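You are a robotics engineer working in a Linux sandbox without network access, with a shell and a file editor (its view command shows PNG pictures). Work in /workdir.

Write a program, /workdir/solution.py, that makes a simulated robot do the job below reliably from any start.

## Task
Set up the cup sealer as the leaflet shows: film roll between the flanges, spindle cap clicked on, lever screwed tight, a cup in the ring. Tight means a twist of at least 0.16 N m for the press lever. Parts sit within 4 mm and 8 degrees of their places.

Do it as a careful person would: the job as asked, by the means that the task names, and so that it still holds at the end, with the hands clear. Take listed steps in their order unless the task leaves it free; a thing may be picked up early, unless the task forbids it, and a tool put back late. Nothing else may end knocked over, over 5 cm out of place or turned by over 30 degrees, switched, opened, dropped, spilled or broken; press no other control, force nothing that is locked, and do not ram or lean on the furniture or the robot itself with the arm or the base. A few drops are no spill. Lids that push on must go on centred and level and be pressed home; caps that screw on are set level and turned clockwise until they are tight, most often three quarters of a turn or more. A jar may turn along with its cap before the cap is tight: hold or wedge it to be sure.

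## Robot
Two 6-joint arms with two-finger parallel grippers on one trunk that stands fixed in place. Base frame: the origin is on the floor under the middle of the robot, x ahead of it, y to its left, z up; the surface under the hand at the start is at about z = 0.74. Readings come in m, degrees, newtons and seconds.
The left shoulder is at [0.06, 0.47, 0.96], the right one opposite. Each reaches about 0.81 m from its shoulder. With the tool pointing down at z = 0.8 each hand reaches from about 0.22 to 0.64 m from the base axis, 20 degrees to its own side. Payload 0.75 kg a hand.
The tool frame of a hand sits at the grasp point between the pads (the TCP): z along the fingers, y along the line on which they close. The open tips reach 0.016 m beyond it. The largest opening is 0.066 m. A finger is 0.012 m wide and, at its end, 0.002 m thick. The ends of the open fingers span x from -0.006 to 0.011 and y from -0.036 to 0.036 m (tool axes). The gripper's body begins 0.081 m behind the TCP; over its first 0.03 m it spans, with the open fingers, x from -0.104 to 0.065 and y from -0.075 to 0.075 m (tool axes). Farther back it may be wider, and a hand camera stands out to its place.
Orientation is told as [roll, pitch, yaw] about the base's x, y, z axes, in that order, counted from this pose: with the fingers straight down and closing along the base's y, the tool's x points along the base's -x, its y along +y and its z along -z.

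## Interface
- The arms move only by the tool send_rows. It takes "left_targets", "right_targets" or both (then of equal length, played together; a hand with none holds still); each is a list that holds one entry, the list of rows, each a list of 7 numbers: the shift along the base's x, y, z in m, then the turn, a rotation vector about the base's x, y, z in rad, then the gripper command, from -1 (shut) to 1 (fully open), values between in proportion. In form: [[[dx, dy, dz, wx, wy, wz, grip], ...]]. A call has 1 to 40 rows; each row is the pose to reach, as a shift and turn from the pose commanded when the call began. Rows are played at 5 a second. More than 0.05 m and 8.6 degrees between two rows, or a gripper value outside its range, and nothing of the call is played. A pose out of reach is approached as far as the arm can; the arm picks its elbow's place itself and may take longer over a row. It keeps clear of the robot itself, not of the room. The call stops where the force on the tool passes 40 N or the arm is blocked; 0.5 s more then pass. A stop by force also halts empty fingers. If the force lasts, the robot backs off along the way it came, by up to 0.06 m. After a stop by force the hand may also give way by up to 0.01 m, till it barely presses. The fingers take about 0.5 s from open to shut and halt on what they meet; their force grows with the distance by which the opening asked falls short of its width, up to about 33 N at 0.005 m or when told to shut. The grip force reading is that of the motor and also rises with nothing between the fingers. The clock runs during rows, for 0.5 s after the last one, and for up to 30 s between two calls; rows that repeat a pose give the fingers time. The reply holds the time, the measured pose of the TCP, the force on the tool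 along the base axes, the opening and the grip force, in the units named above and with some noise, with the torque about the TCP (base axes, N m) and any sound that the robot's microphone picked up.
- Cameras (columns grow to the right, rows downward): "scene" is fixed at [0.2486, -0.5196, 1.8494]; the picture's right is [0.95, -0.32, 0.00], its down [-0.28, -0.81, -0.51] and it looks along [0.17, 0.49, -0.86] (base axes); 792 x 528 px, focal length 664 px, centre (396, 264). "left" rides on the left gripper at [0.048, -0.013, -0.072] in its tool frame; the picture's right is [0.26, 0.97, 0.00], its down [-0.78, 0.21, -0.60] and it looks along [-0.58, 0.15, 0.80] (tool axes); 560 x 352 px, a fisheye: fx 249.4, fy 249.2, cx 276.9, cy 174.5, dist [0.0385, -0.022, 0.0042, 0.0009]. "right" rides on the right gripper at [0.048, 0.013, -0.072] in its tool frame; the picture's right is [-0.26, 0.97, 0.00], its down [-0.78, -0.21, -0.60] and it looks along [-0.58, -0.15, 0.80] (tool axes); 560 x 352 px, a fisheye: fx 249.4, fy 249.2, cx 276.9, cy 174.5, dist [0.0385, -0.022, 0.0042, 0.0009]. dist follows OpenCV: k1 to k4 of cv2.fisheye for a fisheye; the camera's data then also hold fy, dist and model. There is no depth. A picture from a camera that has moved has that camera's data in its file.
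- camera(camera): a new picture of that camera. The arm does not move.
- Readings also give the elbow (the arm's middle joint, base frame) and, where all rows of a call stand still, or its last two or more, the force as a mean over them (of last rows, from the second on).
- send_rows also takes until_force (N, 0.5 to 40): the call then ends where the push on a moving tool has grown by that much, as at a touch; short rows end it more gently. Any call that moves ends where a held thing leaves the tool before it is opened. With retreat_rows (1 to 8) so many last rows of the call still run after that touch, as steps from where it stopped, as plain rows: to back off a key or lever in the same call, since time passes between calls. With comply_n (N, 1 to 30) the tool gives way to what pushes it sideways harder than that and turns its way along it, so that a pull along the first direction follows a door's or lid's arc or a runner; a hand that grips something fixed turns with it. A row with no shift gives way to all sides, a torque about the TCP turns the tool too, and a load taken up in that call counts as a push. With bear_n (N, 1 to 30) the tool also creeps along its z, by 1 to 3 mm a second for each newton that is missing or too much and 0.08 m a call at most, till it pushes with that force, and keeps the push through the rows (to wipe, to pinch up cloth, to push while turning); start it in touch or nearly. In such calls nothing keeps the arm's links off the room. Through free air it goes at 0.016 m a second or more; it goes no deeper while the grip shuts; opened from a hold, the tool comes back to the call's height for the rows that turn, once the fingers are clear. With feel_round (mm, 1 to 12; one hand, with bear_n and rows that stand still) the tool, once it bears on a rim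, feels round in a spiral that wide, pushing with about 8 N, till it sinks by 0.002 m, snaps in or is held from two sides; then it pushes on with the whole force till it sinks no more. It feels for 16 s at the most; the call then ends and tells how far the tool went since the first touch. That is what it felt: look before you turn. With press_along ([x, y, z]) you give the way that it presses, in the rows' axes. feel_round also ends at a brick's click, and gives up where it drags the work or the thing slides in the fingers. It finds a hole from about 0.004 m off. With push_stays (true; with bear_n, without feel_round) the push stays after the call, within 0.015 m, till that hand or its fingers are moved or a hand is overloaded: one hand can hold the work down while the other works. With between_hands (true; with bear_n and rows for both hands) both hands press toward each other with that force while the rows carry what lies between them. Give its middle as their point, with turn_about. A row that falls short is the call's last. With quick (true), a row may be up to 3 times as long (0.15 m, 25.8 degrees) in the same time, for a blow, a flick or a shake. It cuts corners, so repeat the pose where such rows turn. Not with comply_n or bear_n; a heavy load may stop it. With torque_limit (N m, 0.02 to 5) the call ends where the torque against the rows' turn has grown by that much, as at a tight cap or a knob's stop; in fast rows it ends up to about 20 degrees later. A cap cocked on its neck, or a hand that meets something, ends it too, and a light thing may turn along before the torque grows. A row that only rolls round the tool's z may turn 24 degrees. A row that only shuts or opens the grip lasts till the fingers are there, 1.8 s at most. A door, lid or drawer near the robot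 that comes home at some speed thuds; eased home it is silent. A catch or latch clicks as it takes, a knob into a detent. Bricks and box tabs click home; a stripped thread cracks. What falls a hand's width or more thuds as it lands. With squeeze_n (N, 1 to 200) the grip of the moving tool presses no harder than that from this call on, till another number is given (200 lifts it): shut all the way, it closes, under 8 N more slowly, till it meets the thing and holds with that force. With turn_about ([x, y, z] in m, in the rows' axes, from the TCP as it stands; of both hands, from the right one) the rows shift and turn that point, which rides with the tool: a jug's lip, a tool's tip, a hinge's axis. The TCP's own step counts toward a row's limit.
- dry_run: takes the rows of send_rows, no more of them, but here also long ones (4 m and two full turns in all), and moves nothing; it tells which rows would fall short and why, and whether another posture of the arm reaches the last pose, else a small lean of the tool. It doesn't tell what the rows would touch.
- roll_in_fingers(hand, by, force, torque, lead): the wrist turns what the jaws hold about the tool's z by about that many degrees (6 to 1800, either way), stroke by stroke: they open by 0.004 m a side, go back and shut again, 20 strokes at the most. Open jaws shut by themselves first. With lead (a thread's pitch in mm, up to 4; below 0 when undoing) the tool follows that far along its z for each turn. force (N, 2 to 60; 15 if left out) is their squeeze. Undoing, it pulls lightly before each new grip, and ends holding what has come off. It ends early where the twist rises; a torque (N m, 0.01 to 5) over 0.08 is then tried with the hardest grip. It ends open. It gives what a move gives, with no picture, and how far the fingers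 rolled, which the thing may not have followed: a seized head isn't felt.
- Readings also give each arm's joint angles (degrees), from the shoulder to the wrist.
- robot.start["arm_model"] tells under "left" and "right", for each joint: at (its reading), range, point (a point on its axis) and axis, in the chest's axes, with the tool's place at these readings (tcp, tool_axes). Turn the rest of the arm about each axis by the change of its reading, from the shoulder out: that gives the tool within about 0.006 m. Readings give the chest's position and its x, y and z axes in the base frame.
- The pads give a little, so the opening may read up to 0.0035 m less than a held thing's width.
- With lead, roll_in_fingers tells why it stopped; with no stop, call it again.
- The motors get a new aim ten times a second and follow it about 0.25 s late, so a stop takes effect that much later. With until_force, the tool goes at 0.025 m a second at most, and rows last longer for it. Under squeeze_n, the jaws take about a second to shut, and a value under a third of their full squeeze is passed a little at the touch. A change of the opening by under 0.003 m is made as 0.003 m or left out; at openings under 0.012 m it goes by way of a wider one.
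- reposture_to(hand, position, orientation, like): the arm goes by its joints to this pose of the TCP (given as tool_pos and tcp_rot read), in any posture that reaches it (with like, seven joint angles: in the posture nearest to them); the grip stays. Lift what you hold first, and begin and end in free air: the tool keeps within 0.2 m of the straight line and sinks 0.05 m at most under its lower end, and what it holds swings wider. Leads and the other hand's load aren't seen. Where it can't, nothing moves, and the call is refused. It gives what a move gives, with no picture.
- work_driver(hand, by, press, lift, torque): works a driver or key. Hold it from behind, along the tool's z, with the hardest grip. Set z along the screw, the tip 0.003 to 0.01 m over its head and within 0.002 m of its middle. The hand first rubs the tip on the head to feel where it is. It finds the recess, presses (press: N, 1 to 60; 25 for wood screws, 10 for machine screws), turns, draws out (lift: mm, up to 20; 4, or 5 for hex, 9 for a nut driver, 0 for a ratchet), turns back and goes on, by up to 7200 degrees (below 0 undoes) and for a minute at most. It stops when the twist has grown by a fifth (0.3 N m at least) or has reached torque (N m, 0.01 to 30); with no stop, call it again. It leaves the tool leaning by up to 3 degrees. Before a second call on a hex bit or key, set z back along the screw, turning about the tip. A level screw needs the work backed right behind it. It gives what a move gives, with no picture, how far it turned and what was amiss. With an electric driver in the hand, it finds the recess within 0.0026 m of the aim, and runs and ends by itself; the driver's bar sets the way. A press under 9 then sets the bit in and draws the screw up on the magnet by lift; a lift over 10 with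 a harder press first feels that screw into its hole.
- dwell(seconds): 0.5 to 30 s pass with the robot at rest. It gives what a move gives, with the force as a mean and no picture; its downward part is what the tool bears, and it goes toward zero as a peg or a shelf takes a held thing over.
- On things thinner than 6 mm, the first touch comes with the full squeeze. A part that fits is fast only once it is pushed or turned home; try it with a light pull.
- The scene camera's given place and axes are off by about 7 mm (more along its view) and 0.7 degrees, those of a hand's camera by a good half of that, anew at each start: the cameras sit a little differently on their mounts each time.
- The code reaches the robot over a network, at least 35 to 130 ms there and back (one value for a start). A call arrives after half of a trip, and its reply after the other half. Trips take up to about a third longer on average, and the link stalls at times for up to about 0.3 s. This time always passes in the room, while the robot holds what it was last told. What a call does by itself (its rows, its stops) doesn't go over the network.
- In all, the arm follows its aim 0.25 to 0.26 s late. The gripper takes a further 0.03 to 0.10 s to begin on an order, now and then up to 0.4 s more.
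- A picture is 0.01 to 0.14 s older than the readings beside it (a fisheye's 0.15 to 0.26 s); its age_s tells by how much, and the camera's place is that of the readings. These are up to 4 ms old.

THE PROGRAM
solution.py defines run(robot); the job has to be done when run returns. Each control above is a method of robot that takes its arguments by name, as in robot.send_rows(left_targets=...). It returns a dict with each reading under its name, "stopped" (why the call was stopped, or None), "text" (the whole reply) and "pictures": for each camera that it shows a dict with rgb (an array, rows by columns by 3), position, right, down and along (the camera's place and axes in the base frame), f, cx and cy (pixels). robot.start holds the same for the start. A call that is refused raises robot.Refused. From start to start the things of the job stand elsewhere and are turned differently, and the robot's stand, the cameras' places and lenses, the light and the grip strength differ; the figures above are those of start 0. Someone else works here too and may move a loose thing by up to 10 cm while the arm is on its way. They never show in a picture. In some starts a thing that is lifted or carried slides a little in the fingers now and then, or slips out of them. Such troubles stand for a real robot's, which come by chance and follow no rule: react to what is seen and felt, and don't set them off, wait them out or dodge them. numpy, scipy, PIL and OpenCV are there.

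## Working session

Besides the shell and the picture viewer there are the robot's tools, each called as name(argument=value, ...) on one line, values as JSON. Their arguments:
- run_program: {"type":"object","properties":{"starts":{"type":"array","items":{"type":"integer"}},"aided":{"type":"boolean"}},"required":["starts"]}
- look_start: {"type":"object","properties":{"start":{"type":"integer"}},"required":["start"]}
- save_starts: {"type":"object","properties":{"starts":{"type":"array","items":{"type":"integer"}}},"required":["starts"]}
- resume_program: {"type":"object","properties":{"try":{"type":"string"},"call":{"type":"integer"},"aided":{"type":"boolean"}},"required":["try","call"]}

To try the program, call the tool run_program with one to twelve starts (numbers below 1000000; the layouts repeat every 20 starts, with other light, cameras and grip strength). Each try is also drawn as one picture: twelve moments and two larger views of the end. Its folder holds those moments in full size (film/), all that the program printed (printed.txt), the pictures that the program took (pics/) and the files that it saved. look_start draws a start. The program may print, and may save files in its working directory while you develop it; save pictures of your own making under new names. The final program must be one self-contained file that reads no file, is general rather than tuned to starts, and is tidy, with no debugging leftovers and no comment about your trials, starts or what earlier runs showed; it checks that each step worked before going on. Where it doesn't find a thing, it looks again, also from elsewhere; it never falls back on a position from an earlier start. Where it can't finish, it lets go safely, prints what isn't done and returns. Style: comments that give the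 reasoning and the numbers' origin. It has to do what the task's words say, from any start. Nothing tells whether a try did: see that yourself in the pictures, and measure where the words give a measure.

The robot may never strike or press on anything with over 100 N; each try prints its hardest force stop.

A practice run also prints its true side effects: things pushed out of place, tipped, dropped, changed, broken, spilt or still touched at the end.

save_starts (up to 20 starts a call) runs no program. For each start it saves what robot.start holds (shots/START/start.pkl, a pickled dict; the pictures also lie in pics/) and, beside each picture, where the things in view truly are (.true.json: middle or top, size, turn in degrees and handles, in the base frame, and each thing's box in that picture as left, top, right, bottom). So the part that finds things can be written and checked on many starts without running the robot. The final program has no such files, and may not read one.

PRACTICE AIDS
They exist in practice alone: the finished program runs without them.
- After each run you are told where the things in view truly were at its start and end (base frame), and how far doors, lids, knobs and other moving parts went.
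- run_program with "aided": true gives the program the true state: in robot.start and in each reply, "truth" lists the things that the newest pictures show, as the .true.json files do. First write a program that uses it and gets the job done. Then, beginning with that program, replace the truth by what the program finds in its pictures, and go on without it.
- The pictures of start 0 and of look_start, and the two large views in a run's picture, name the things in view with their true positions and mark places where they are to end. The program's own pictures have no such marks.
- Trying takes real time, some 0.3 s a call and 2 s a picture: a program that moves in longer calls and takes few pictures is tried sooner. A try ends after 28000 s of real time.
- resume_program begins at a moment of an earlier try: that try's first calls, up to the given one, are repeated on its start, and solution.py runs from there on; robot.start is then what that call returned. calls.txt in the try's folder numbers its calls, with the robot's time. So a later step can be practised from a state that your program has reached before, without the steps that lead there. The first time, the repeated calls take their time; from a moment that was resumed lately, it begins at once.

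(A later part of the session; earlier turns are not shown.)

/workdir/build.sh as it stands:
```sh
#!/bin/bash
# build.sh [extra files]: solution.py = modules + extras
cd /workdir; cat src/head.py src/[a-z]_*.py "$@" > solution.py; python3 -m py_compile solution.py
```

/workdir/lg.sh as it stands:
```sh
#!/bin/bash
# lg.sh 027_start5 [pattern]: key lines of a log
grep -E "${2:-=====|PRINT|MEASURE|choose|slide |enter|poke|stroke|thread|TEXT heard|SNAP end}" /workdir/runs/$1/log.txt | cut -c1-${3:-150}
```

```bash
cd /workdir && cat src/head.py src/d_arm.py src/f_room.py src/j_parts.py
```

```text
import copy
import functools
import math

import cv2
import numpy as np
from scipy.spatial import cKDTree
from scipy.spatial.transform import Rotation

cv2.setNumThreads(1)  # the pictures are small

# ---------------------------------------------------------------- arm kinematics

# Link lengths and joint ranges as robot.start["arm_model"] gives them.
SHOULDER = {"left": np.array([0.06, 0.47, 0.96]), "right": np.array([0.06, -0.47, 0.96])}
SENSE = {"left": -1.0, "right": 1.0}  # the left arm's three rolling joints count the other way
UPPER_ARM, FOREARM, HAND = np.array([0.0595, 0.0, 0.3]), 0.3, 0.1998
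RANGES = np.array([[-175, 175], [-104, 70], [2, 178], [-175, 175], [-105, 126], [-175, 175]]) * DEG
# The hand cameras on their nominal mounts, in the tool frame.
MOUNT = {side: frame((-0.577, -0.152 * s, 0.8024), np.array([-0.7756, -0.2052 * s, -0.597]),
                     (0.0483, 0.0127 * s, -0.0724)) for side, s in SENSE.items()}


def chain(side, q):
    """The tool pose, and a point on and the direction of each joint's axis."""
    s = SENSE[side]
    R1 = rot_z(s * q[0])
    elbow = SHOULDER[side] + R1 @ rot_y(q[1]) @ UPPER_ARM
    R3 = R1 @ rot_y(q[1] + q[2])
    wrist = elbow + FOREARM * R3[:, 2]
    R4 = R3 @ rot_z(s * q[3])
    R6 = R4 @ rot_y(q[4]) @ rot_z(s * q[5])
    return (pose(R6, wrist + HAND * R6[:, 2]),
            np.array([SHOULDER[side], SHOULDER[side], elbow, wrist, wrist, wrist]),
            np.array([s * EZ, R1[:, 1], R1[:, 1], s * R3[:, 2], R4[:, 1], s * R6[:, 2]]))


def forward(side, q):
    return chain(side, q)[0]


def inverse(side, T):
    """The joint angles for tool poses, elbow up and wrist bent forward. Out of reach, the elbow comes out straight."""
    s = SENSE[side]
    x, y, z = np.moveaxis(T[..., :3, 3] - HAND * T[..., :3, 2] - SHOULDER[side], -1, 0)
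    upper, lean = norm(UPPER_ARM), math.atan2(UPPER_ARM[0], UPPER_ARM[2])
    cos = np.clip((x * x + y * y + z * z - upper ** 2 - FOREARM ** 2) / (2 * upper * FOREARM), -1, 1)
    bend, waist = np.arccos(cos), np.arctan2(y, x)
    shoulder = np.arctan2(np.hypot(x, y), z) - lean - np.arctan2(FOREARM * np.sin(bend), upper + FOREARM * cos)
    forearm = Rotation.from_euler("ZY", np.c_[np.ravel(waist), np.ravel(shoulder + bend + lean)])
    M = forearm.inv().as_matrix().reshape(T[..., :3, :3].shape) @ T[..., :3, :3]
    return np.stack([s * waist, shoulder, bend + lean, s * np.arctan2(M[..., 1, 2], M[..., 0, 2]),
                     np.arccos(np.clip(M[..., 2, 2], -1, 1)), s * np.arctan2(M[..., 2, 1], -M[..., 2, 0])], axis=-1)


def forward_many(side, Q):
    """Tool poses and elbows for many postures."""
    s = SENSE[side]
    upper = Rotation.from_euler("ZY", np.c_[s * Q[:, 0], Q[:, 1]])
    fore = upper * Rotation.from_euler("Y", Q[:, 2:3])
    T = np.tile(np.eye(4), (len(Q), 1, 1))
    T[:, :3, :3] = (fore * Rotation.from_euler("ZYZ", Q[:, 3:] * (s, 1, s))).as_matrix()
    elbows = SHOULDER[side] + upper.apply(UPPER_ARM)
    T[:, :3, 3] = elbows + fore.apply((0, 0, FOREARM)) + HAND * T[:, :3, 2]
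    return T, elbows


def jacobian(side, q, point):
    """The tool's turn and the shift of a point that rides on it, for each joint's turn."""
    _, points, axes = chain(side, q)
    return np.c_[axes, np.cross(axes, point - points)].T


def moments(side, q):
    """Gravity's moment about each joint in N m. Upper arm, forearm and hand of such an arm weigh about 0.8 kg each."""
    T, points, axes = chain(side, q)
    centres = np.array([0.3 * points[1] + 0.7 * points[2], 0.4 * points[2] + 0.6 * points[3], apply(T, (-0.02, 0, -0.1))])
    borne = np.array([centres[k:].sum(0) - len(centres[k:]) * p for k, p in zip((0, 0, 1, 2, 2, 2), points)])
    return (np.cross(borne, (0, 0, -0.8 * 9.81)) * axes).sum(1)


# The postures in use: inside the ranges by more than the readings err, the elbow never quite straight and
# the wrist never straight, as there the robot's choice of joints for a pose can't be foreseen.
LOWEST = np.array([-100, -95, 24, -165, 16, -168]) * DEG
HIGHEST = np.array([100, 66, 168, 165, 120, 168]) * DEG
WELL_BENT = 48 * DEG  # with a straighter elbow, the joints' friction alone reads as 25 N and more, near the stop at 40 N


def slack(Q):
    """How far postures are inside those bounds."""
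    return np.minimum(Q - LOWEST, HIGHEST - Q).min(-1)


# ---------------------------------------------------------------- keeping clear

class Trouble(Exception):
    """A step that went wrong; the message says how."""


class NoPath(Trouble):
    """A posture that can't be reached without touching something."""


class Room:
    """What is known to stand where, and paths that keep clear of it."""

    def __init__(self):
        self.things = {"furniture": (FURNITURE, np.eye(4))}
        self.floor = TABLE  # nothing may go below this height
        self.own = {side: () for side in SENSE}  # the names of each arm's own links and load
        self.lots = np.random.default_rng(1)

    def gaps(self, side, Q, balls, ignore=()):
        """For each posture, the least distance between the things and the forearm or the balls that ride on the tool."""
        T, elbows = forward_many(side, np.atleast_2d(Q))
        wrists = T[:, :3, 3] - HAND * T[:, :3, 2]
        forearm = elbows[:, None] + (wrists - elbows)[:, None] * np.linspace(0.25, 0.85, 5)[:, None]
        centres = np.concatenate([balls[:, :3] @ T[:, :3, :3].transpose(0, 2, 1) + T[:, None, :3, 3], forearm], axis=1)
        radii = np.r_[balls[:, 3], [0.04] * 5]
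        return (self.distance(centres.reshape(-1, 3), (*ignore, *self.own[side])).reshape(len(T), -1) - radii).min(1)

    def distance(self, points, ignore=(), floor=None):
        """The distance of points from the things and the floor, as far as it is under 0.08 m."""
        nearest = np.minimum(points[:, 2] - (self.floor if floor is None else floor), 0.08)
        for name, (shape, T) in self.things.items():
            if name not in ignore:
                local = apply(inv(T), points)
                k = np.flatnonzero(np.maximum(shape.bounds[0] - local, local - shape.bounds[1]).max(1) < nearest.clip(0))
                if len(k):
                    nearest[k] = np.minimum(nearest[k], shape.distance(local[k]))
        return nearest

    def hidden(self, eye, points, ignore=()):
        hidden = np.zeros(len(points), bool)
        for name, (shape, T) in self.things.items():
            if name not in ignore:
                hidden |= shape.hides(apply(inv(T), eye), apply(inv(T), points))
        return hidden

    def route(self, side, start, goal, balls, margin):
        """Postures from start to goal, joined by straight lines in joint space that keep the margin, or None.

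        Near an end that is itself closer to something, the path only has to draw away from it. Trees of free
        lines grow from both ends toward postures drawn by lot until they meet; corners are cut afterwards."""
        ends = np.array([start, goal])
        end_gaps, end_tools = self.gaps(side, ends, balls), forward_many(side, ends)[0]

        def reach(a, b):
            """The last free posture on the line from a to b."""
            Q = np.linspace(a, b, int(effort(a - b) / (0.4 * margin + 0.005)) + 3)
            for first in range(0, len(Q), 12):
                part = Q[first:first + 12]
                away = np.linalg.norm(forward_many(side, part)[0][:, None, :3, 3] - end_tools[:, :3, 3], axis=2)
                free = self.gaps(side, part, balls) > np.minimum(margin, (end_gaps - 0.002 + 4 * margin * away).min(1))
                if not free.all():
                    return Q[max(first + free.argmin() - 1, 0)]
            return b

        def grow(tree, target):
            branch = tree[effort(np.array([branch[-1] for branch in tree]) - target).argmin()]
            tree.append(branch + [reach(branch[-1], target)])
            return tree[-1]

        if reach(start, goal) is goal:
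            return [start, goal]
        # The gaps run along the table's edge and upward, so the trees begin with straight runs in these ways.
        trees, paths = ([[start]], [[goal]]), []
        for tree, tool in zip(trees, end_tools):
            for way in (EY, -EY, EZ, -tool[:3, 2]):
                branch = tree[0]
                for q in inverse(side, shifts(np.outer((0.05, 0.1, 0.17, 0.25), way)) @ tool):
                    if slack(q) < -3 * DEG or effort(q - branch[-1]) > 0.25 or reach(branch[-1], q) is not q:
                        break
                    branch = branch + [q]
                    tree.append(branch)
        # The lots lie about the straight way but higher, or a step from a branch. The elbow stays well bent.
        vias = (start + (goal - start) * self.lots.uniform(-0.2, 1.2, (160, 1)).clip(0, 1)
                + self.lots.normal((0, -0.7, 0, 0, 0, 0), 1, (160, 6)) * self.lots.uniform(0.05, 0.5, (160, 1)))
        tips = forward_many(side, self.lots.choice([branch[-1] for tree in trees for branch in tree], 160))[0]
        vias = self.lots.permutation(np.r_[vias, inverse(side, shifts(self.lots.normal((0, 0, 0.06), 0.06, (160, 3))) @ tips)])
        vias = vias[(slack(vias) > -3 * DEG) & (vias[:, 2] > min(WELL_BENT, start[2], goal[2]))]
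        for k, via in enumerate(vias[self.gaps(side, vias, balls) > margin] if len(vias) else []):
            one = grow(trees[k % 2], via)
            two = grow(trees[1 - k % 2], one[-1])
            if two[-1] is one[-1]:
                path, corners = (one + two[-2::-1])[::-1 if k % 2 else 1], [0]
                while corners[-1] < len(path) - 1:
                    i = corners[-1]
                    corners.append(next(j for j in range(len(path) - 1, i, -1) if j == i + 1 or reach(path[i], path[j]) is path[j]))
                paths.append([path[i] for i in corners])
                if len(paths) == 4:
                    break
        return min(paths, key=lambda path: (effort(np.diff(path, axis=0)) + 0.06).sum(), default=None)


def effort(change):
    """Roughly how far, in m, the hand travels for a change of posture."""
    return np.linalg.norm(change * (0.6, 0.6, 0.45, 0.2, 0.25, 0.15), axis=-1)


# ---------------------------------------------------------------- the parts and how they are found

# Colours as ranges of log green, log red/green and log blue/green, each less that of the table's wood in the
# same camera, which takes out the exposure and the colour cast.
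COLOURS = {
    "orange": ((-1.6, 0.35, -1.8), (0.3, 1.0, -0.15)),
    "red": ((-1.8, 0.45, -0.1), (0.0, 1.6, 0.45)),
    "blue": ((-1.3, -0.9, 0.42), (0.3, -0.25, 1.2)),
    "teal": ((-0.5, -0.8, 0.0), (0.8, -0.22, 0.35)),
    "film": ((-0.1, -0.8, 0.05), (1.5, -0.06, 0.35)),
    "grey": ((-0.65, -0.2, 0.09), (1.5, -0.06, 0.36)),
    "black": ((-4.0, -0.28, 0.08), (-0.45, -0.01, 0.5)),
    "brown": ((-0.9, 0.06, -0.45), (0.3, 0.3, -0.06)),
    "wood": ((-1.5, -0.05, -0.45), (0.5, 0.3, 0.08)),
}
BITS = {name: 1 << k for k, name in enumerate(COLOURS)}


def tones(view):
    r, g, b = cv2.split(np.log(cv2.GaussianBlur(view.rgb.astype(np.float32), (0, 0), 0.7) + 6))
    return cv2.merge([g, r - g, b - g])


def wood_tone(views):
    """The table's tone in the views of one camera."""
    points = grid(np.arange(0.27, 0.8, 0.02), np.arange(-0.55, 0.6, 0.02), [TABLE + MM])
    samples = []
    for view in views:
        pixels, seen = view.sees(points, margin=0)
        samples.append(view.lookup(tones(view), pixels[seen]))
    return np.median(np.concatenate(samples), axis=0)


def colour_bits(view):
    """For each pixel, a bit for each of the colours."""
    if view.colours is None:
        relative = tones(view) - view.wood.astype(np.float32)
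        view.colours = sum((cv2.inRange(relative, *COLOURS[name]) > 0) * np.uint16(bit) for name, bit in BITS.items())
    return view.colours


def round_about(radius, z, count=12):
    a = np.arange(count) * 2 * math.pi / count
    return np.c_[radius * np.cos(a), radius * np.sin(a), np.full(count, z)]


def on_axis(low, high, count=10):
    return np.c_[np.zeros((count, 2)), np.linspace(low, high, count)]


def lying(height, rise=0.0):
    """A round part on its side with its z along the table's x, rising by an angle."""
    return pose(rot_y((90 - rise) * DEG), (0, 0, height * MM))


def standing(height=0.0, upside_down=False):
    return pose(rot_x(math.pi * upside_down), (0, 0, height * MM))


class Part:
    """A thing to be found: its shape, where it has which colour, and the ways in which it can lie on the table."""

    def __init__(self, name, shape, paint, lies, rest=None, is_round=True, glints=False):
        self.name, self.shape, self.lies, self.is_round, self.glints = name, shape, lies, is_round, glints
        self.paint = {colour: np.array(points, float) * MM for colour, points in paint.items()}
        self.rest = rest  # length, width and height of the wooden rest on which it comes
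        self.centre = np.mean(shape.bounds, axis=0)
        self.buttons, self.spread = (), 0.0  # where a fingertip may push it home, and the hand's opening for that
        self.seat = self.entry = self.grips = self.weight = self.fastening = None
        self.ends_alike = self.fastened = False
        self.pose = self.origin = self.in_hand = None  # where it is, where it was picked up, and its pose in the tool's frame

    def goes(self, seat, weight, *grips):
        self.seat, self.entry, self.weight, self.grips = seat, self.entry or seat, weight, grips
        return self

    def its_rest(self):
        """The rest under the part as (shape, pose), or None if the part lies too low to be on one."""
        if self.rest is None or self.pose[2, 3] - TABLE < self.lies[0][2, 3] - 5 * MM:
            return None
        length, width, height = self.rest
        return (Shape().box((-length / 2, length / 2), (-width / 2, width / 2), (0, height), edges=False),
                on_table(*self.middle[:2], math.atan2(self.pose[1, 2], self.pose[0, 2])))

    @property
    def middle(self):
        return apply(self.pose, self.centre)

    def colour_share(self, views, T):
        """How much of the part's first colour shows where it would be at this pose."""
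        colour, points = next(iter(self.paint.items()))
        hits = np.concatenate([view.lookup(colour_bits(view), pixels[seen]) & BITS[colour] > 0
                               for view in views for pixels, seen in [view.sees(apply(T, points), (self.name,))]])
        return (hits.sum() + 0.5) / (len(hits) + 1)

    def fit(self, views, T, shift_doubt, turn_doubt, height_doubt=1.5 * MM, tilt_doubt=1 * DEG):
        """Fit the part about a pose in which it rests on something."""
        middle = shift(apply(T, self.centre))
        spread = np.diag([tilt_doubt, tilt_doubt, turn_doubt, shift_doubt, shift_doubt, height_doubt])
        if self.is_round:
            spread[:3] -= np.outer(T[:3, 2], T[:3, 2]) @ spread[:3]
        by_hue = self.glints and middle[2, 3] < TABLE + 0.12  # hue tells steel from the wooden table, not from the sealer
        fit = track([v.hues() for v in views] if by_hue else views, self.shape, middle, spread, inv(middle) @ T, (self.name,))
        fit.colour = self.colour_share(views, fit.pose)
        # True places reach a share of 0.5 to 0.8, and a colour of 0.7 or more unless they are seen edge-on.
        fit.believable = fit.support > 30 and fit.share > 0.42 and (fit.colour > 0.5 or fit.share > 0.6)
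        return fit


class Finder:
    """Searches views for parts. Their colours, laid on level planes and averaged over the views, propose places;
    a fit of the edges decides."""

    STEP, RISE = 0.004, 0.008

    def __init__(self, views, low=(0.2, -0.72), high=(0.9, 0.72)):
        self.views, self.layers = views, {}
        self.xs, self.ys = (np.arange(a, b, self.STEP) for a, b in zip(low, high))
        self.open = [self._open(view) for view in views]

    @staticmethod
    def _open(view):
        """Where a view shows the table, or what stands on it, rather than the sealer or the leaflet."""
        pixels = grid(np.arange(1, view.height, 4), np.arange(1, view.width, 4))[:, ::-1]
        rays = view.rays(pixels) @ view.pose[:3, :3].T
        points = view.pose[:3, 3] + rays * ((TABLE + MM - view.pose[2, 3]) / np.minimum(rays[:, 2:], -0.05))
        loose = [name for name in view.blockers if name not in ("sealer", "leaflet", "furniture")]
        seen = view.sees(points, loose, 0)[1] & (rays[:, 2] < -0.05)
        seen = cv2.erode(seen.reshape(-1, len(range(1, view.width, 4))).astype(np.uint8), np.ones((3, 3), np.uint8))
        return cv2.resize(seen, (view.width, view.height), interpolation=cv2.INTER_NEAREST) > 0

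    def layer(self, level, colour):
        """For each point of a level plane, the share of the views that show this colour there."""
        if level not in self.layers:
            points = grid(self.xs, self.ys, [TABLE + level * self.RISE]).reshape(len(self.xs), -1, 3)
            votes, total = np.zeros((len(BITS), *points.shape[:2]), np.float32), 0.3
            for view, is_open in zip(self.views, self.open):
                local = apply(inv(view.pose), points).astype(np.float32)
                pixels = view.project(local)
                weight = cv2.remap(is_open.view(np.uint8), pixels, None, cv2.INTER_NEAREST) * (local[..., 2] > 0)
                weight = weight * (0.35 / np.linalg.norm(local, axis=2))  # near views count more
                bits, total = cv2.remap(colour_bits(view), pixels, None, cv2.INTER_NEAREST), total + weight
                for vote, bit in zip(votes, BITS.values()):
                    vote += weight * (bits & bit > 0)
            self.layers[level] = dict(zip(BITS, (255 * votes / total).astype(np.uint8)))
        return np.pad(self.layers[level][colour] / np.float32(255), 60)

    def proposals(self, part, count):
        """The poses at which the part's colours are there and end where the part ends, the best first."""
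        found, size, layer = [], (len(self.xs), len(self.ys)), functools.cache(self.layer)
        for lie in part.lies:
            terms, plane = [], grid(*[np.arange(-0.22, 0.22, 0.005)] * 2, [0])
            gap = np.min([part.shape.distance(apply(inv(lie), plane + (0, 0, z))) for z in np.arange(0, 0.21, 0.008)], axis=0)
            rim = plane[(gap > 0.007) & (gap < 0.012)]
            for (colour, points), weight in zip(part.paint.items(), (1,) if len(part.paint) == 1 else (0.7, 0.3)):
                points = apply(lie, points)
                halo = rim[cKDTree(points[:, :2]).query(rim[:, :2])[0] < 0.05] + (0, 0, points[:, 2].mean())
                halo = halo[::len(halo) // 24 + 1]
                terms += [(colour, points, weight / len(points)), (colour, halo, -0.5 * weight / len(halo)),
                          ("wood", halo, 0.3 * weight / len(halo))]
            spins = [0.0] if part.is_round and abs(lie[2, 2]) > 0.99 else np.arange(0, 360, 6) * DEG
            scores = np.zeros((len(spins), *size), np.float32)
            for score, spin in zip(scores, spins):
                for colour, points, weight in terms:
                    for x, y, z in points @ rot_z(spin).T:
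                        i, j = 60 + int(round(x / self.STEP)), 60 + int(round(y / self.STEP))
                        score += weight * layer(round(z / self.RISE), colour)[i:i + size[0], j:j + size[1]]
            for _ in range(count):
                k, i, j = np.unravel_index(scores.argmax(), scores.shape)
                found.append((float(scores[k, i, j]), on_table(self.xs[i], self.ys[j], spins[k]) @ lie))
                similar = np.abs(wrap(np.array(spins) - spins[k])) < 35 * DEG
                scores[similar, max(i - 5, 0):i + 6, max(j - 5, 0):j + 6] = -1
        return sorted(found, key=lambda item: -item[0])[:count]

    def best_views(self, part, T, count=4):
        sizes = [Outline(view, part.shape, T, (part.name,)).weights.sum() for view in self.views]
        return [self.views[k] for k in np.argsort(sizes)[::-1][:count]]

    def find(self, part, others=(), count=8):
        """The best fit of the part that doesn't lie inside one of the other parts, or None."""
        fits = []
        for score, T in self.proposals(part, count):
            if score > max([0.3] + [0.8 * fit.score for fit in fits]):
                fit = part.fit(self.best_views(part, T), T, 4 * MM, 4 * DEG, 2 * MM, 1.5 * DEG)
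                fit.score, fit.rating = score, fit.share + 0.3 * fit.colour + 0.3 * score
                points = apply(fit.pose, np.concatenate(list(part.paint.values())))
                apart_from_others = all(np.mean(o.shape.distance(apply(inv(o.pose), points)) < 3 * MM) < 0.3 for o in others)
                if fit.believable and fit.colour > 0.5 and apart_from_others:
                    fits.append(fit)
        return max(fits, key=lambda f: f.rating, default=None)
```

```bash
cd /workdir && cp -r src tmp/src_ctx8a && ./build.sh src/dbg.py && echo ok
```

```text
ok
```

run_program(starts=[0,3,10,4,5,6,7,8])

```text
start 0: the program ran to its end; ended at 349 s after 125 calls; force stops 0; side effects: none; picture: runs/030_start0/film.png
truly, at the start (base frame, m): orange flange middle [0.523, -0.117, 0.788], turned 100.0 degrees; orange flange middle [0.538, -0.198, 0.788], turned 100.0 degrees; film roll middle [0.317, -0.122, 0.776], turned 180.0 degrees; steel roller middle [0.639, 0.268, 0.766], turned 47.0 degrees; blue winder middle [0.543, 0.315, 0.766], turned 86.0 degrees; drip pan middle [0.302, 0.485, 0.756], turned 94.0 degrees; cup ring middle [0.308, 0.321, 0.75], turned -87.0 degrees; plastic cup middle [0.44, 0.289, 0.792], turned -103.0 degrees; spindle cap middle [0.388, -0.287, 0.768], turned -72.0 degrees; press lever middle [0.436, 0.479, 0.844], turned -91.0 degrees; roll rest middle [0.317, -0.122, 0.746], turned -91.0 degrees
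truly, at the end (base frame, m):

start 3: the program ran to its end; ended at 1699 s after 607 calls; force stops 0; side effects: none; picture: runs/030_start3/film.png
truly, at the start (base frame, m): orange flange middle [0.555, -0.161, 0.788], turned 56.0 degrees; orange flange middle [0.509, -0.229, 0.788], turned 56.0 degrees; film roll middle [0.351, -0.153, 0.776], turned -169.0 degrees; steel roller middle [0.657, 0.29, 0.766], turned 34.0 degrees; blue winder middle [0.565, 0.346, 0.766], turned 90.0 degrees; drip pan middle [0.324, 0.476, 0.756], turned -67.0 degrees; cup ring middle [0.339, 0.298, 0.75], turned -99.0 degrees; plastic cup middle [0.48, 0.32, 0.792], turned -90.0 degrees; spindle cap middle [0.356, -0.337, 0.768], turned -70.0 degrees; press lever middle [0.476, 0.394, 0.753], turned -47.0 degrees; roll rest middle [0.351, -0.153, 0.746], turned -80.0 degrees
truly, at the end (base frame, m): orange flange middle [0.615, 0.169, 1.054], turned -180.0 degrees; orange flange middle [0.615, 0.019, 1.054], turned 0.0 degrees; film roll middle [0.615, 0.094, 1.054], turned 0.0 degrees; steel roller middle [0.445, 0.1, 0.905], turned 0.0 degrees; blue winder middle [0.481, 0.09, 1.012], turned 0.0 degrees; drip pan middle [0.37, 0.101, 0.771], turned -90.0 degrees; cup ring middle [0.371, 0.1, 0.88], turned -66.0 degrees; plastic cup middle [0.37, 0.099, 0.84], turned -45.0 degrees; press lever middle [0.528, 0.1, 1.09], turned -160.0 degrees; cap rest middle [0.357, -0.337, 0.746], turned -70.0 degrees; lever block middle [0.49, 0.48, 0.765], turned -90.0 degrees

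start 10: the program ran to its end; ended at 1984 s after 746 calls; force stops 0; side effects: none; picture: runs/030_start10/film.png
truly, at the start (base frame, m): orange flange middle [0.547, -0.148, 0.788], turned 118.0 degrees; orange flange middle [0.586, -0.221, 0.788], turned 118.0 degrees; film roll middle [0.403, -0.2, 0.776], turned -149.0 degrees; steel roller middle [0.671, 0.326, 0.766], turned 78.0 degrees; blue winder middle [0.592, 0.385, 0.766], turned 93.0 degrees; drip pan middle [0.318, 0.504, 0.756], turned -108.0 degrees; cup ring middle [0.335, 0.293, 0.75], turned -125.0 degrees; plastic cup middle [0.479, 0.324, 0.792], turned -93.0 degrees; spindle cap middle [0.355, -0.342, 0.768], turned -86.0 degrees; press lever middle [0.505, 0.546, 0.753], turned -175.0 degrees; roll rest middle [0.403, -0.2, 0.746], turned -60.0 degrees
truly, at the end (base frame, m): orange flange middle [0.615, 0.169, 1.054], turned -180.0 degrees; orange flange middle [0.615, 0.019, 1.054], turned -1.0 degrees; film roll middle [0.615, 0.094, 1.054], turned 0.0 degrees; steel roller middle [0.444, 0.101, 0.905], turned 0.0 degrees; blue winder middle [0.479, 0.09, 1.012], turned 0.0 degrees; drip pan middle [0.37, 0.101, 0.771], turned -90.0 degrees; cup ring middle [0.371, 0.1, 0.88], turned -82.0 degrees; plastic cup middle [0.37, 0.1, 0.84], turned 53.0 degrees; spindle cap middle [0.615, -0.006, 1.055], turned 0.0 degrees; press lever middle [0.528, 0.1, 1.09], turned 119.0 degrees; cap rest middle [0.356, -0.341, 0.746], turned -86.0 degrees; lever block middle [0.49, 0.48, 0.765], turned -90.0 degrees

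start 4: the program ran to its end; ended at 1811 s after 677 calls; force stops 1, the hardest at 40 N; side effects: none; picture: runs/030_start4/film.png
truly, at the start (base frame, m): orange flange middle [0.517, -0.204, 0.788], turned 78.0 degrees; orange flange middle [0.5, -0.285, 0.788], turned 78.0 degrees; film roll middle [0.371, -0.134, 0.776], turned 153.0 degrees; steel roller middle [0.636, 0.313, 0.766], turned 116.0 degrees; blue winder middle [0.565, 0.296, 0.766], turned 90.0 degrees; drip pan middle [0.334, 0.532, 0.756], turned -147.0 degrees; cup ring middle [0.324, 0.269, 0.75], turned -57.0 degrees; plastic cup middle [0.474, 0.261, 0.792], turned -80.0 degrees; spindle cap middle [0.385, -0.283, 0.768], turned -79.0 degrees; press lever middle [0.459, 0.368, 0.753], turned 140.0 degrees; roll rest middle [0.371, -0.134, 0.746], turned -118.0 degrees
truly, at the end (base frame, m): orange flange middle [0.615, 0.119, 1.054], turned 180.0 degrees; orange flange middle [0.615, -0.031, 1.054], turned 0.0 degrees; film roll middle [0.615, 0.044, 1.054], turned 0.0 degrees; steel roller middle [0.445, 0.049, 0.905], turned 0.0 degrees; blue winder middle [0.48, 0.04, 1.012], turned 0.0 degrees; drip pan middle [0.37, 0.051, 0.771], turned -90.0 degrees; cup ring middle [0.372, 0.051, 0.88], turned 151.0 degrees; plastic cup middle [0.372, 0.05, 0.84], turned 7.0 degrees; spindle cap middle [0.615, -0.056, 1.055], turned 0.0 degrees; press lever middle [0.528, 0.05, 1.09], turned 142.0 degrees; lever block middle [0.49, 0.43, 0.765], turned -90.0 degrees

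start 5: the program ran to its end; ended at 1778 s after 654 calls; force stops 0; side effects: none; picture: runs/030_start5/film.png
truly, at the start (base frame, m): orange flange middle [0.466, -0.194, 0.788], turned 75.0 degrees; orange flange middle [0.445, -0.274, 0.788], turned 75.0 degrees; film roll middle [0.327, -0.18, 0.776], turned -169.0 degrees; steel roller middle [0.68, 0.215, 0.766], turned 130.0 degrees; blue winder middle [0.588, 0.279, 0.766], turned 77.0 degrees; drip pan middle [0.352, 0.501, 0.756], turned 119.0 degrees; cup ring middle [0.336, 0.308, 0.75], turned -113.0 degrees; plastic cup middle [0.48, 0.257, 0.792], turned -86.0 degrees; spindle cap middle [0.42, -0.362, 0.768], turned -56.0 degrees; press lever middle [0.562, 0.411, 0.753], turned -33.0 degrees; roll rest middle [0.327, -0.18, 0.746], turned -80.0 degrees; flange rest middle [0.456, -0.234, 0.753], turned -105.0 degrees
truly, at the end (base frame, m): orange flange middle [0.615, 0.119, 1.054], turned -180.0 degrees; orange flange middle [0.615, -0.032, 1.054], turned 0.0 degrees; film roll middle [0.615, 0.044, 1.054], turned 0.0 degrees; steel roller middle [0.445, 0.05, 0.905], turned 0.0 degrees; blue winder middle [0.48, 0.041, 1.012], turned 0.0 degrees; drip pan middle [0.37, 0.049, 0.771], turned -90.0 degrees; cup ring middle [0.372, 0.051, 0.88], turned 122.0 degrees; plastic cup middle [0.372, 0.05, 0.84], turned -94.0 degrees; spindle cap middle [0.615, -0.056, 1.055], turned 0.0 degrees; press lever middle [0.528, 0.05, 1.09], turned -70.0 degrees; cap rest middle [0.42, -0.362, 0.746], turned -56.0 degrees; lever block middle [0.49, 0.43, 0.765], turned -90.0 degrees

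start 6: the program ran to its end; ended at 1963 s after 695 calls; force stops 0; side effects: none; picture: runs/030_start6/film.png
truly, at the start (base frame, m): orange flange middle [0.52, -0.135, 0.788], turned 106.0 degrees; orange flange middle [0.542, -0.215, 0.788], turned 106.0 degrees; film roll middle [0.383, -0.14, 0.776], turned 152.0 degrees; steel roller middle [0.724, 0.3, 0.766], turned 62.0 degrees; blue winder middle [0.618, 0.327, 0.766], turned 63.0 degrees; drip pan middle [0.348, 0.488, 0.756], turned 57.0 degrees; cup ring middle [0.331, 0.285, 0.75], turned -76.0 degrees; plastic cup middle [0.493, 0.313, 0.792], turned -91.0 degrees; spindle cap middle [0.445, -0.284, 0.768], turned -95.0 degrees; press lever middle [0.536, 0.584, 0.753], turned -174.0 degrees; roll rest middle [0.383, -0.14, 0.746], turned -119.0 degrees
truly, at the end (base frame, m): orange flange middle [0.615, 0.169, 1.054], turned -180.0 degrees; orange flange middle [0.615, 0.019, 1.054], turned 0.0 degrees; film roll middle [0.615, 0.094, 1.054], turned 0.0 degrees; steel roller middle [0.445, 0.1, 0.905], turned 0.0 degrees; blue winder middle [0.48, 0.09, 1.012], turned 0.0 degrees; drip pan middle [0.37, 0.101, 0.771], turned -90.0 degrees; cup ring middle [0.372, 0.101, 0.88], turned 22.0 degrees; plastic cup middle [0.372, 0.102, 0.84], turned -126.0 degrees; spindle cap middle [0.615, -0.006, 1.055], turned 0.0 degrees; press lever middle [0.528, 0.1, 1.09], turned -175.0 degrees; lever block middle [0.49, 0.48, 0.765], turned -90.0 degrees

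start 7: the program ran to its end; ended at 1011 s after 396 calls; force stops 0; side effects: none; picture: runs/030_start7/film.png
truly, at the start (base frame, m): orange flange middle [0.551, -0.196, 0.788], turned 110.0 degrees; orange flange middle [0.579, -0.274, 0.788], turned 110.0 degrees; film roll middle [0.433, -0.2, 0.776], turned -170.0 degrees; steel roller middle [0.688, 0.29, 0.766], turned 115.0 degrees; blue winder middle [0.578, 0.26, 0.766], turned 172.0 degrees; drip pan middle [0.323, 0.47, 0.756], turned -173.0 degrees; cup ring middle [0.332, 0.28, 0.75], turned -111.0 degrees; plastic cup middle [0.485, 0.29, 0.792], turned -86.0 degrees; spindle cap middle [0.377, -0.316, 0.768], turned -116.0 degrees; press lever middle [0.459, 0.5, 0.753], turned -110.0 degrees; roll rest middle [0.434, -0.2, 0.746], turned -80.0 degrees; cap rest middle [0.377, -0.315, 0.746], turned -116.0 degrees
truly, at the end (base frame, m): orange flange middle [0.615, 0.119, 1.054], turned -180.0 degrees; orange flange middle [0.615, -0.032, 1.054], turned 0.0 degrees; film roll middle [0.615, 0.044, 1.054], turned 0.0 degrees; blue winder middle [0.578, 0.26, 0.766], turned 172.0 degrees; drip pan middle [0.323, 0.47, 0.756], turned -173.0 degrees; cup ring middle [0.332, 0.28, 0.75], turned -111.0 degrees; plastic cup middle [0.485, 0.29, 0.792], turned -86.0 degrees; spindle cap middle [0.615, -0.057, 1.055], turned 0.0 degrees; press lever middle [0.459, 0.5, 0.753], turned -110.0 degrees; lever block middle [0.49, 0.43, 0.765], turned -90.0 degrees; cap rest middle [0.376, -0.315, 0.746], turned -116.0 degrees

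start 8: the program ran to its end; ended at 979 s after 371 calls; force stops 0; side effects: none; picture: runs/030_start8/film.png
truly, at the start (base frame, m): orange flange middle [0.525, -0.235, 0.788], turned 105.0 degrees; orange flange middle [0.547, -0.314, 0.788], turned 105.0 degrees; film roll middle [0.377, -0.178, 0.776], turned 155.0 degrees; steel roller middle [0.674, 0.198, 0.766], turned 104.0 degrees; blue winder middle [0.568, 0.255, 0.766], turned 95.0 degrees; drip pan middle [0.365, 0.356, 0.756], turned -47.0 degrees; cup ring middle [0.337, 0.186, 0.75], turned -92.0 degrees; plastic cup middle [0.466, 0.208, 0.792], turned -93.0 degrees; spindle cap middle [0.56, -0.443, 0.768], turned -71.0 degrees; press lever middle [0.576, 0.487, 0.753], turned -44.0 degrees; roll rest middle [0.377, -0.177, 0.746], turned -111.0 degrees
truly, at the end (base frame, m): orange flange middle [0.615, 0.069, 1.054], turned -180.0 degrees; orange flange middle [0.615, -0.081, 1.054], turned 1.0 degrees; film roll middle [0.615, -0.006, 1.054], turned 0.0 degrees; steel roller middle [0.674, 0.198, 0.766], turned 104.0 degrees; blue winder middle [0.568, 0.255, 0.766], turned 95.0 degrees; drip pan middle [0.365, 0.356, 0.756], turned -47.0 degrees; cup ring middle [0.337, 0.186, 0.75], turned -92.0 degrees; plastic cup middle [0.466, 0.208, 0.792], turned -93.0 degrees; spindle cap middle [0.615, -0.107, 1.054], turned 1.0 degrees; press lever middle [0.576, 0.487, 0.753], turned -44.0 degrees
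```

```bash
cd /workdir && for s in 0 7 8; do echo "#### $s"; ./lg.sh 030_start$s "=====|PRINT" 220; done; for s in 3 10 4 5 6; do echo "#### $s"; ./lg.sh 030_start$s "PRINT [^d]|TEXT heard|ROUTE|stopped" 200; done
```

```text
#### 0
 117.4 ===== inner flange
 188.1 PRINT inner flange: the right arm was stopped: stopped in row 1 (right hand): the held thing left the tool; the commanded pose is now the measured one | send<follow<settle<g<put<bring<install
 211.4 PRINT inner flange: no grip serves for the inner flange | pick<bring<install
 226.9 PRINT inner flange: no grip serves for the inner flange | pick<bring<install
 241.9 PRINT inner flange: no grip serves for the inner flange | pick<bring<install
 257.9 PRINT inner flange: no grip serves for the inner flange | pick<bring<install
 272.0 PRINT inner flange: no grip serves for the inner flange | pick<bring<install
 341.6 PRINT inner flange: no grip serves for the inner flange | pick<bring<install
 341.6 PRINT giving up on the inner flange; not done: inner flange, film roll, outer flange, cap, roller, winder, pan, ring, cup, lever | install<install<run
#### 7
 124.4 ===== inner flange
 343.0 PRINT done: inner flange | 
 343.0 ===== film roll
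 478.0 PRINT done: film roll | 
 478.0 ===== outer flange
 560.3 PRINT done: outer flange | 
 560.3 ===== cap
 695.2 PRINT cap: the right arm was stopped: stopped in row 8 (right hand): the arm was blocked (hand on something outside); the commanded pose is now the measured one | send<follow<trace<press_home<poke<finish<install
 748.0 PRINT cap: the right arm was stopped: stopped in row 8 (right hand): the arm was blocked (hand on something outside); the commanded pose is now the measured one | send<follow<trace<press_home<poke<finish<install
 799.9 PRINT cap: the right arm was stopped: stopped in row 8 (right hand): the arm was blocked (hand on something outside); the commanded pose is now the measured one | send<follow<trace<press_home<poke<finish<install
 850.5 PRINT cap: the right arm was stopped: stopped in row 8 (right hand): the arm was blocked (hand on something outside); the commanded pose is now the measured one | send<follow<trace<press_home<poke<finish<install
 899.6 PRINT cap: the right arm was stopped: stopped in row 9 (right hand): the arm was blocked (hand on something outside); the commanded pose is now the measured one | send<follow<trace<press_home<poke<finish<install
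 949.2 PRINT cap: the right arm was stopped: stopped in row 8 (right hand): the arm was blocked (hand on something outside); the commanded pose is now the measured one | send<follow<trace<press_home<poke<finish<install
 999.4 PRINT cap: the right arm was stopped: stopped in row 8 (right hand): the arm was blocked (hand on something outside); the commanded pose is now the measured one | send<follow<trace<press_home<poke<finish<install
 999.4 PRINT giving up on the cap; not done: cap, roller, winder, pan, ring, cup, lever | install<install<run
#### 8
 123.3 ===== inner flange
 304.0 PRINT done: inner flange | 
 304.0 ===== film roll
 423.1 PRINT done: film roll | 
 423.1 ===== outer flange
 503.9 PRINT done: outer flange | 
 503.9 ===== cap
 638.8 PRINT cap: the right arm was stopped: stopped in row 8 (right hand): the arm was blocked (hand on something outside); the commanded pose is now the measured one | send<follow<trace<press_home<poke<finish<install
 691.9 PRINT cap: the right arm was stopped: stopped in row 8 (right hand): the arm was blocked (hand on something outside); the commanded pose is now the measured one | send<follow<trace<press_home<poke<finish<install
 750.9 PRINT cap: the right arm was stopped: stopped in row 8 (right hand): the arm was blocked (hand on something outside); the commanded pose is now the measured one | send<follow<trace<press_home<poke<finish<install
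 804.1 PRINT cap: the right arm was stopped: stopped in row 8 (right hand): the arm was blocked (hand on something outside); the commanded pose is now the measured one | send<follow<trace<press_home<poke<finish<install
 856.1 PRINT cap: the right arm was stopped: stopped in row 8 (right hand): the arm was blocked (hand on something outside); the commanded pose is now the measured one | send<follow<trace<press_home<poke<finish<install
 909.6 PRINT cap: the right arm was stopped: stopped in row 8 (right hand): the arm was blocked (hand on something outside); the commanded pose is now the measured one | send<follow<trace<press_home<poke<finish<install
 966.9 PRINT cap: the right arm was stopped: stopped in row 8 (right hand): the arm was blocked (hand on something outside); the commanded pose is now the measured one | send<follow<trace<press_home<poke<finish<install
 966.9 PRINT giving up on the cap; not done: cap, roller, winder, pan, ring, cup, lever | install<install<run
#### 3
 629.4   TEXT stopped in row 8 (right hand): the arm was blocked (hand on something outside); the commanded pose is now the measured one
 629.4 PRINT cap: the right arm was stopped: stopped in row 8 (right hand): the arm was blocked (hand on something outside); the commanded pose is now the measured one | send<follow<trace<press_home<p
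 672.8   TEXT heard: snap
1019.5   TEXT stopped in row 16 (left hand): the arm was blocked (hand on something outside); the commanded pose is now the measured one
1019.5 PRINT pan: the left arm was stopped: stopped in row 16 (left hand): the arm was blocked (hand on something outside); the commanded pose is now the measured one | send<follow<travel<g<peek<side_
#### 10
 635.5   TEXT stopped in row 8 (right hand): the arm was blocked (hand on something outside); the commanded pose is now the measured one
 635.5 PRINT cap: the right arm was stopped: stopped in row 8 (right hand): the arm was blocked (hand on something outside); the commanded pose is now the measured one | send<follow<trace<press_home<p
 691.2   TEXT stopped in row 8 (right hand): the arm was blocked (hand on something outside); the commanded pose is now the measured one
 691.2 PRINT cap: the right arm was stopped: stopped in row 8 (right hand): the arm was blocked (hand on something outside); the commanded pose is now the measured one | send<follow<trace<press_home<p
 741.8   TEXT stopped in row 8 (right hand): the arm was blocked (hand on something outside); the commanded pose is now the measured one
 741.8 PRINT cap: the right arm was stopped: stopped in row 8 (right hand): the arm was blocked (hand on something outside); the commanded pose is now the measured one | send<follow<trace<press_home<p
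 806.3   TEXT stopped in row 9 (right hand): the arm was blocked (hand on something outside); the commanded pose is now the measured one
 806.3 PRINT cap: the right arm was stopped: stopped in row 9 (right hand): the arm was blocked (hand on something outside); the commanded pose is now the measured one | send<follow<trace<press_home<p
 856.0   TEXT stopped in row 8 (right hand): the arm was blocked (hand on something outside); the commanded pose is now the measured one
 856.0 PRINT cap: the right arm was stopped: stopped in row 8 (right hand): the arm was blocked (hand on something outside); the commanded pose is now the measured one | send<follow<trace<press_home<p
 922.6   TEXT stopped in row 8 (right hand): the arm was blocked (hand on something outside); the commanded pose is now the measured one
 922.6 PRINT cap: the right arm was stopped: stopped in row 8 (right hand): the arm was blocked (hand on something outside); the commanded pose is now the measured one | send<follow<trace<press_home<p
 971.6   TEXT heard: snap
#### 4
 256.1   TEXT stopped in row 22 (left hand): the force on the tool passed its limit at 40 N (the readings are from after the stop); the commanded pose is now the measured one
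 256.1 PRINT inner flange: the left arm was stopped: stopped in row 22 (left hand): the force on the tool passed its limit at 40 N (the readings are from after the stop); the commanded pose is now the
 599.8   TEXT heard: snap
#### 5
 582.8   TEXT heard: snap
#### 6
 562.2   TEXT heard: snap
1254.2 PRINT lever: the lever doesn't go in | put<bring<install
1366.0 PRINT lever: the lever doesn't go in | put<bring<install
```

```bash
cd /workdir && sed -n '1,75p' runs/030_start0/log.txt | cut -c1-190
```

```text
 117.4 SNAP inner flange call 41 wall 124 cpu 16 rss 232 MB reposture_to 3 send_rows 67 camera 14
 117.4 ===== inner flange
 117.4 choose inner flange 1.06 right 0 p [-35.5  11.5   2. ] z [ 0.3 -0.9  0. ]
 136.1   travel l [ -0. -24.  96.  -0. 108.  -0.] err [ 0.1 -0.4  0.2  0.1 -0.3  0. ]
 142.4   travel r [37. 25. 99.  8. 32.  7.] err [-0.1  0.3 -0.2 -0.   0.4  0.2]
 142.4   fit f001 fit<close_fit share 0.79 (0.79) support 100 z [-0.2 -0.   0.1  0.1 -0.4 -0.2] sealer 0.76/162
 142.4 choose inner flange 1.06 right 0 p [-37.    5.2   2. ] z [ 0.5 -0.9  0. ]
 151.6   travel r [  53.   30.  111. -106.   39.  134.] err [-0.1 -0.   0.2  0.  -0.2 -0.1]
 151.6   fit f002 fit<close_fit share 0.80 (0.80) support 207 z [ 0.1  0.   0.  -0.2 -0.1  0.2] sealer 0.76/162 -
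 154.0   line r err [0.8 0.3 0.9] F [0.8 0.8 0. ] q [  50.   35.  105. -109.   37.  134.]
 154.0   settle 1.3 [0.8 0.3 0.9]
 154.0   fit f003 fit<close_fit share 0.79 (0.78) support 317 z [-0.1 -0.  -0.  -0.1 -0.1  0. ] sealer 0.76/162 - 0.66/46
 157.0   line r err [-0.5 -0.8 -1.1] F [-0.7 -1.5  0.5] q [  48.   39.  101. -109.   35.  133.]
 157.0   settle 1.5 [-0.5 -0.8 -1.1]
 158.7   grip 3.2 force 33.4
 161.9   line r err [0.5 1.4 0.5] F [ 2.3  3.1 -1.3] q [ 48.  31. 101. -98.  34. 119.]
 161.9   fit f004 check_hold<pick share 0.75 (0.75) support 74 z [-0.  -0.1  0.2 -0.1 -0.1  0. ] sealer -
 166.7   travel r [ 56.  34.  67. -85.  55.  96.] err [-0.1 -0.5  0.3  0.2 -0.3 -0.1]
 173.2   travel l [ 43.  16.  70.  -4.  45. -54.] err [-0.  -0.1  0.  -0.2  0.3 -0.1]
 178.1   travel l [  40.   19.   64.    3.   41. -130.] err [ 0.1  0.1 -0.1 -0.2 -0.3  0.1]
 185.0   travel l [ -0. -24.  96.  -0. 108.  -0.] err [-0.1  0.3 -0.3  0.   0.2  0. ]
 185.0   fit f005 check_hold<watch share 0.76 (0.78) support 266 z [ 0.1 -0.  -0.1 -0.  -0.4 -0. ] sealer - 0.71/186 0.66/98
 187.6   line r err [-0.7  0.3  2.1] F [0.2 0.6 0.3] q [ 57.  37.  61. -83.  56.  93.]
 188.1   TEXT heard: thud | stopped in row 1 (right hand): the held thing left the tool; the commanded pose is now the measured one
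 188.1 PRINT inner flange: the right arm was stopped: stopped in row 1 (right hand): the held thing left the tool; the commanded pose is now the measured one | send<follow<settle<g<put<bring
 191.0   line r err [  1.1   1.3 -10.2] F [-0.4 -1.6 -2. ] q [ 63.  31.  71. -85.  62.  97.]
 199.8   travel r [ 41.  23.  72.   2.  57. 162.] err [ 0.1 -0.4  0.9 -0.4 -1.  -0.1]
 204.5   travel r [ 60.  26.  69.  -2.  53. 117.] err [-0.1 -0.1 -0.6  0.2  0.5 -0.1]
 211.4   travel r [ 38.  30.  67.  -7.  44. 162.] err [ 0.  -0.1 -0.   0.5  0.2 -0.3]
 211.4 PRINT inner flange: no grip serves for the inner flange | pick<bring<install
 216.7   travel r [ 39.  21.  76.   3.  55. 160.] err [ 0.   0.1  0.1 -0.5 -0.1  0.4]
 221.5   travel r [57. 26. 66.  4. 61. 98.] err [-0.2  0.  -0.1  0.1  0.1  0. ]
 226.9   travel r [ 33.  29.  68.   6.  46. 135.] err [ 0.1  0.  -0.1 -0.   0.2  0. ]
 226.9 PRINT inner flange: no grip serves for the inner flange | pick<bring<install
 231.6   travel r [ 36.  22.  75.  12.  58. 138.] err [ 0.  -0.1  0.4 -0.2 -0.3  0.1]
 236.0   travel r [57. 26. 66.  4. 61. 98.] err [-0.1 -0.1 -0.1  0.2  0.1 -0.1]
 241.9   travel r [ 33.  29.  68.   6.  46. 135.] err [ 0.   0.  -0.1  0.2  0.2 -0.3]
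 241.9 PRINT inner flange: no grip serves for the inner flange | pick<bring<install
 247.3   travel r [ 36.  22.  75.  12.  58. 138.] err [ 0.   0.2  0.   0.3 -0.2 -0.1]
 252.4   travel r [57. 26. 66.  4. 61. 98.] err [-0.  -0.2 -0.1 -0.3  0.3  0.2]
 257.9   travel r [ 33.  29.  68.   6.  46. 135.] err [-0.1  0.2 -0.2  0.1 -0.4  0. ]
 257.9 PRINT inner flange: no grip serves for the inner flange | pick<bring<install
 262.1   travel r [ 36.  22.  75.  12.  58. 138.] err [ 0.1 -0.2  0.5 -0.1 -0.   0.1]
 266.3   travel r [57. 26. 66.  3. 61. 98.] err [-0.1 -0.1  0.1  0.1  0.1 -0.2]
 272.0   travel r [ 33.  29.  68.   6.  46. 135.] err [ 0.1  0.2 -0.4  0.1 -0.1  0.2]
 272.0 PRINT inner flange: no grip serves for the inner flange | pick<bring<install
 276.3   travel r [ 36.  22.  74.  12.  58. 138.] err [-0.  -0.   0.4 -0.1 -0.2 -0.5]
 280.6   travel r [57. 26. 66.  3. 61. 98.] err [ 0.2 -0.3  0.4 -0.2 -0.1  0.3]
 286.5   travel r [ 33.  29.  68.   6.  46. 135.] err [-0.1  0.2 -0.4  0.1  0.4  0.1]
 291.5   travel r [ 43.  21.  77.  22.  65. 113.] err [-0.1  0.3 -0.3 -0.  -0.3 -0.1]
 295.0   travel r [ 37.  30.  61.   4.  61. 158.] err [ 0.  -0.2  0.2 -0.1 -0.1 -0.1]
 297.5   travel r [ 34.  36.  57.  -3.  48. 155.] err [-0.1 -0.  -0.1  0.1  0.1 -0.2]
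 301.0   travel r [ 14.  25.  77.   6.  38. 147.] err [ 0.   0.2 -0.1  0.  -0.  -0. ]
 304.3   travel r [ 20.   8.  95.   6.  50. 154.] err [ 0.  -0.1  0.1  0.1 -0.1  0.4]
 310.8   travel r [ 17.  -0. 106.  20.  94.  32.] err [-0.2 -0.1 -0.1  0.1  0.2 -0.2]
 314.7   travel r [  0. -24.  96.   0. 108.   0.] err [-0.  -0.3  0.3 -0.  -0.1  0. ]
 318.7   travel l [ 18.  -1. 108.  24.  88.  43.] err [-0.1  0.3 -0.2  0.1  0.3 -0.1]
 322.9   travel l [ 13.   7.  98.  24.  59. 107.] err [-0.2 -0.1  0.1  0.5 -0.1 -0.3]
 326.3   travel l [ 16.  21.  85.   7.  35. 143.] err [-0.  -0.2  0.1  0.8  0.1 -0.6]
 330.2   travel l [ -4.  32.  59.   3.  61. 159.] err [ 0.1  0.  -0.1 -0.3 -0.2  0.5]
 338.1   travel l [-14.  27.  68.   7. 112.   0.] err [ 0.2  0.7 -0.1 -0.1  0.2  0.6]
 341.6   travel l [ -8.  10.  94.   3. 104.  -9.] err [ 0.   0.1 -0.1 -0.4 -0.1  0.2]
 341.6 PRINT inner flange: no grip serves for the inner flange | pick<bring<install
 341.6 PRINT giving up on the inner flange; not done: inner flange, film roll, outer flange, cap, roller, winder, pan, ring, cup, lever | install<install<run
 349.1   travel l [ -0. -24.  96.  -0. 108.  -0.] err [ 0.3 -0.6  0.3 -0.2 -0.1  0.2]
```

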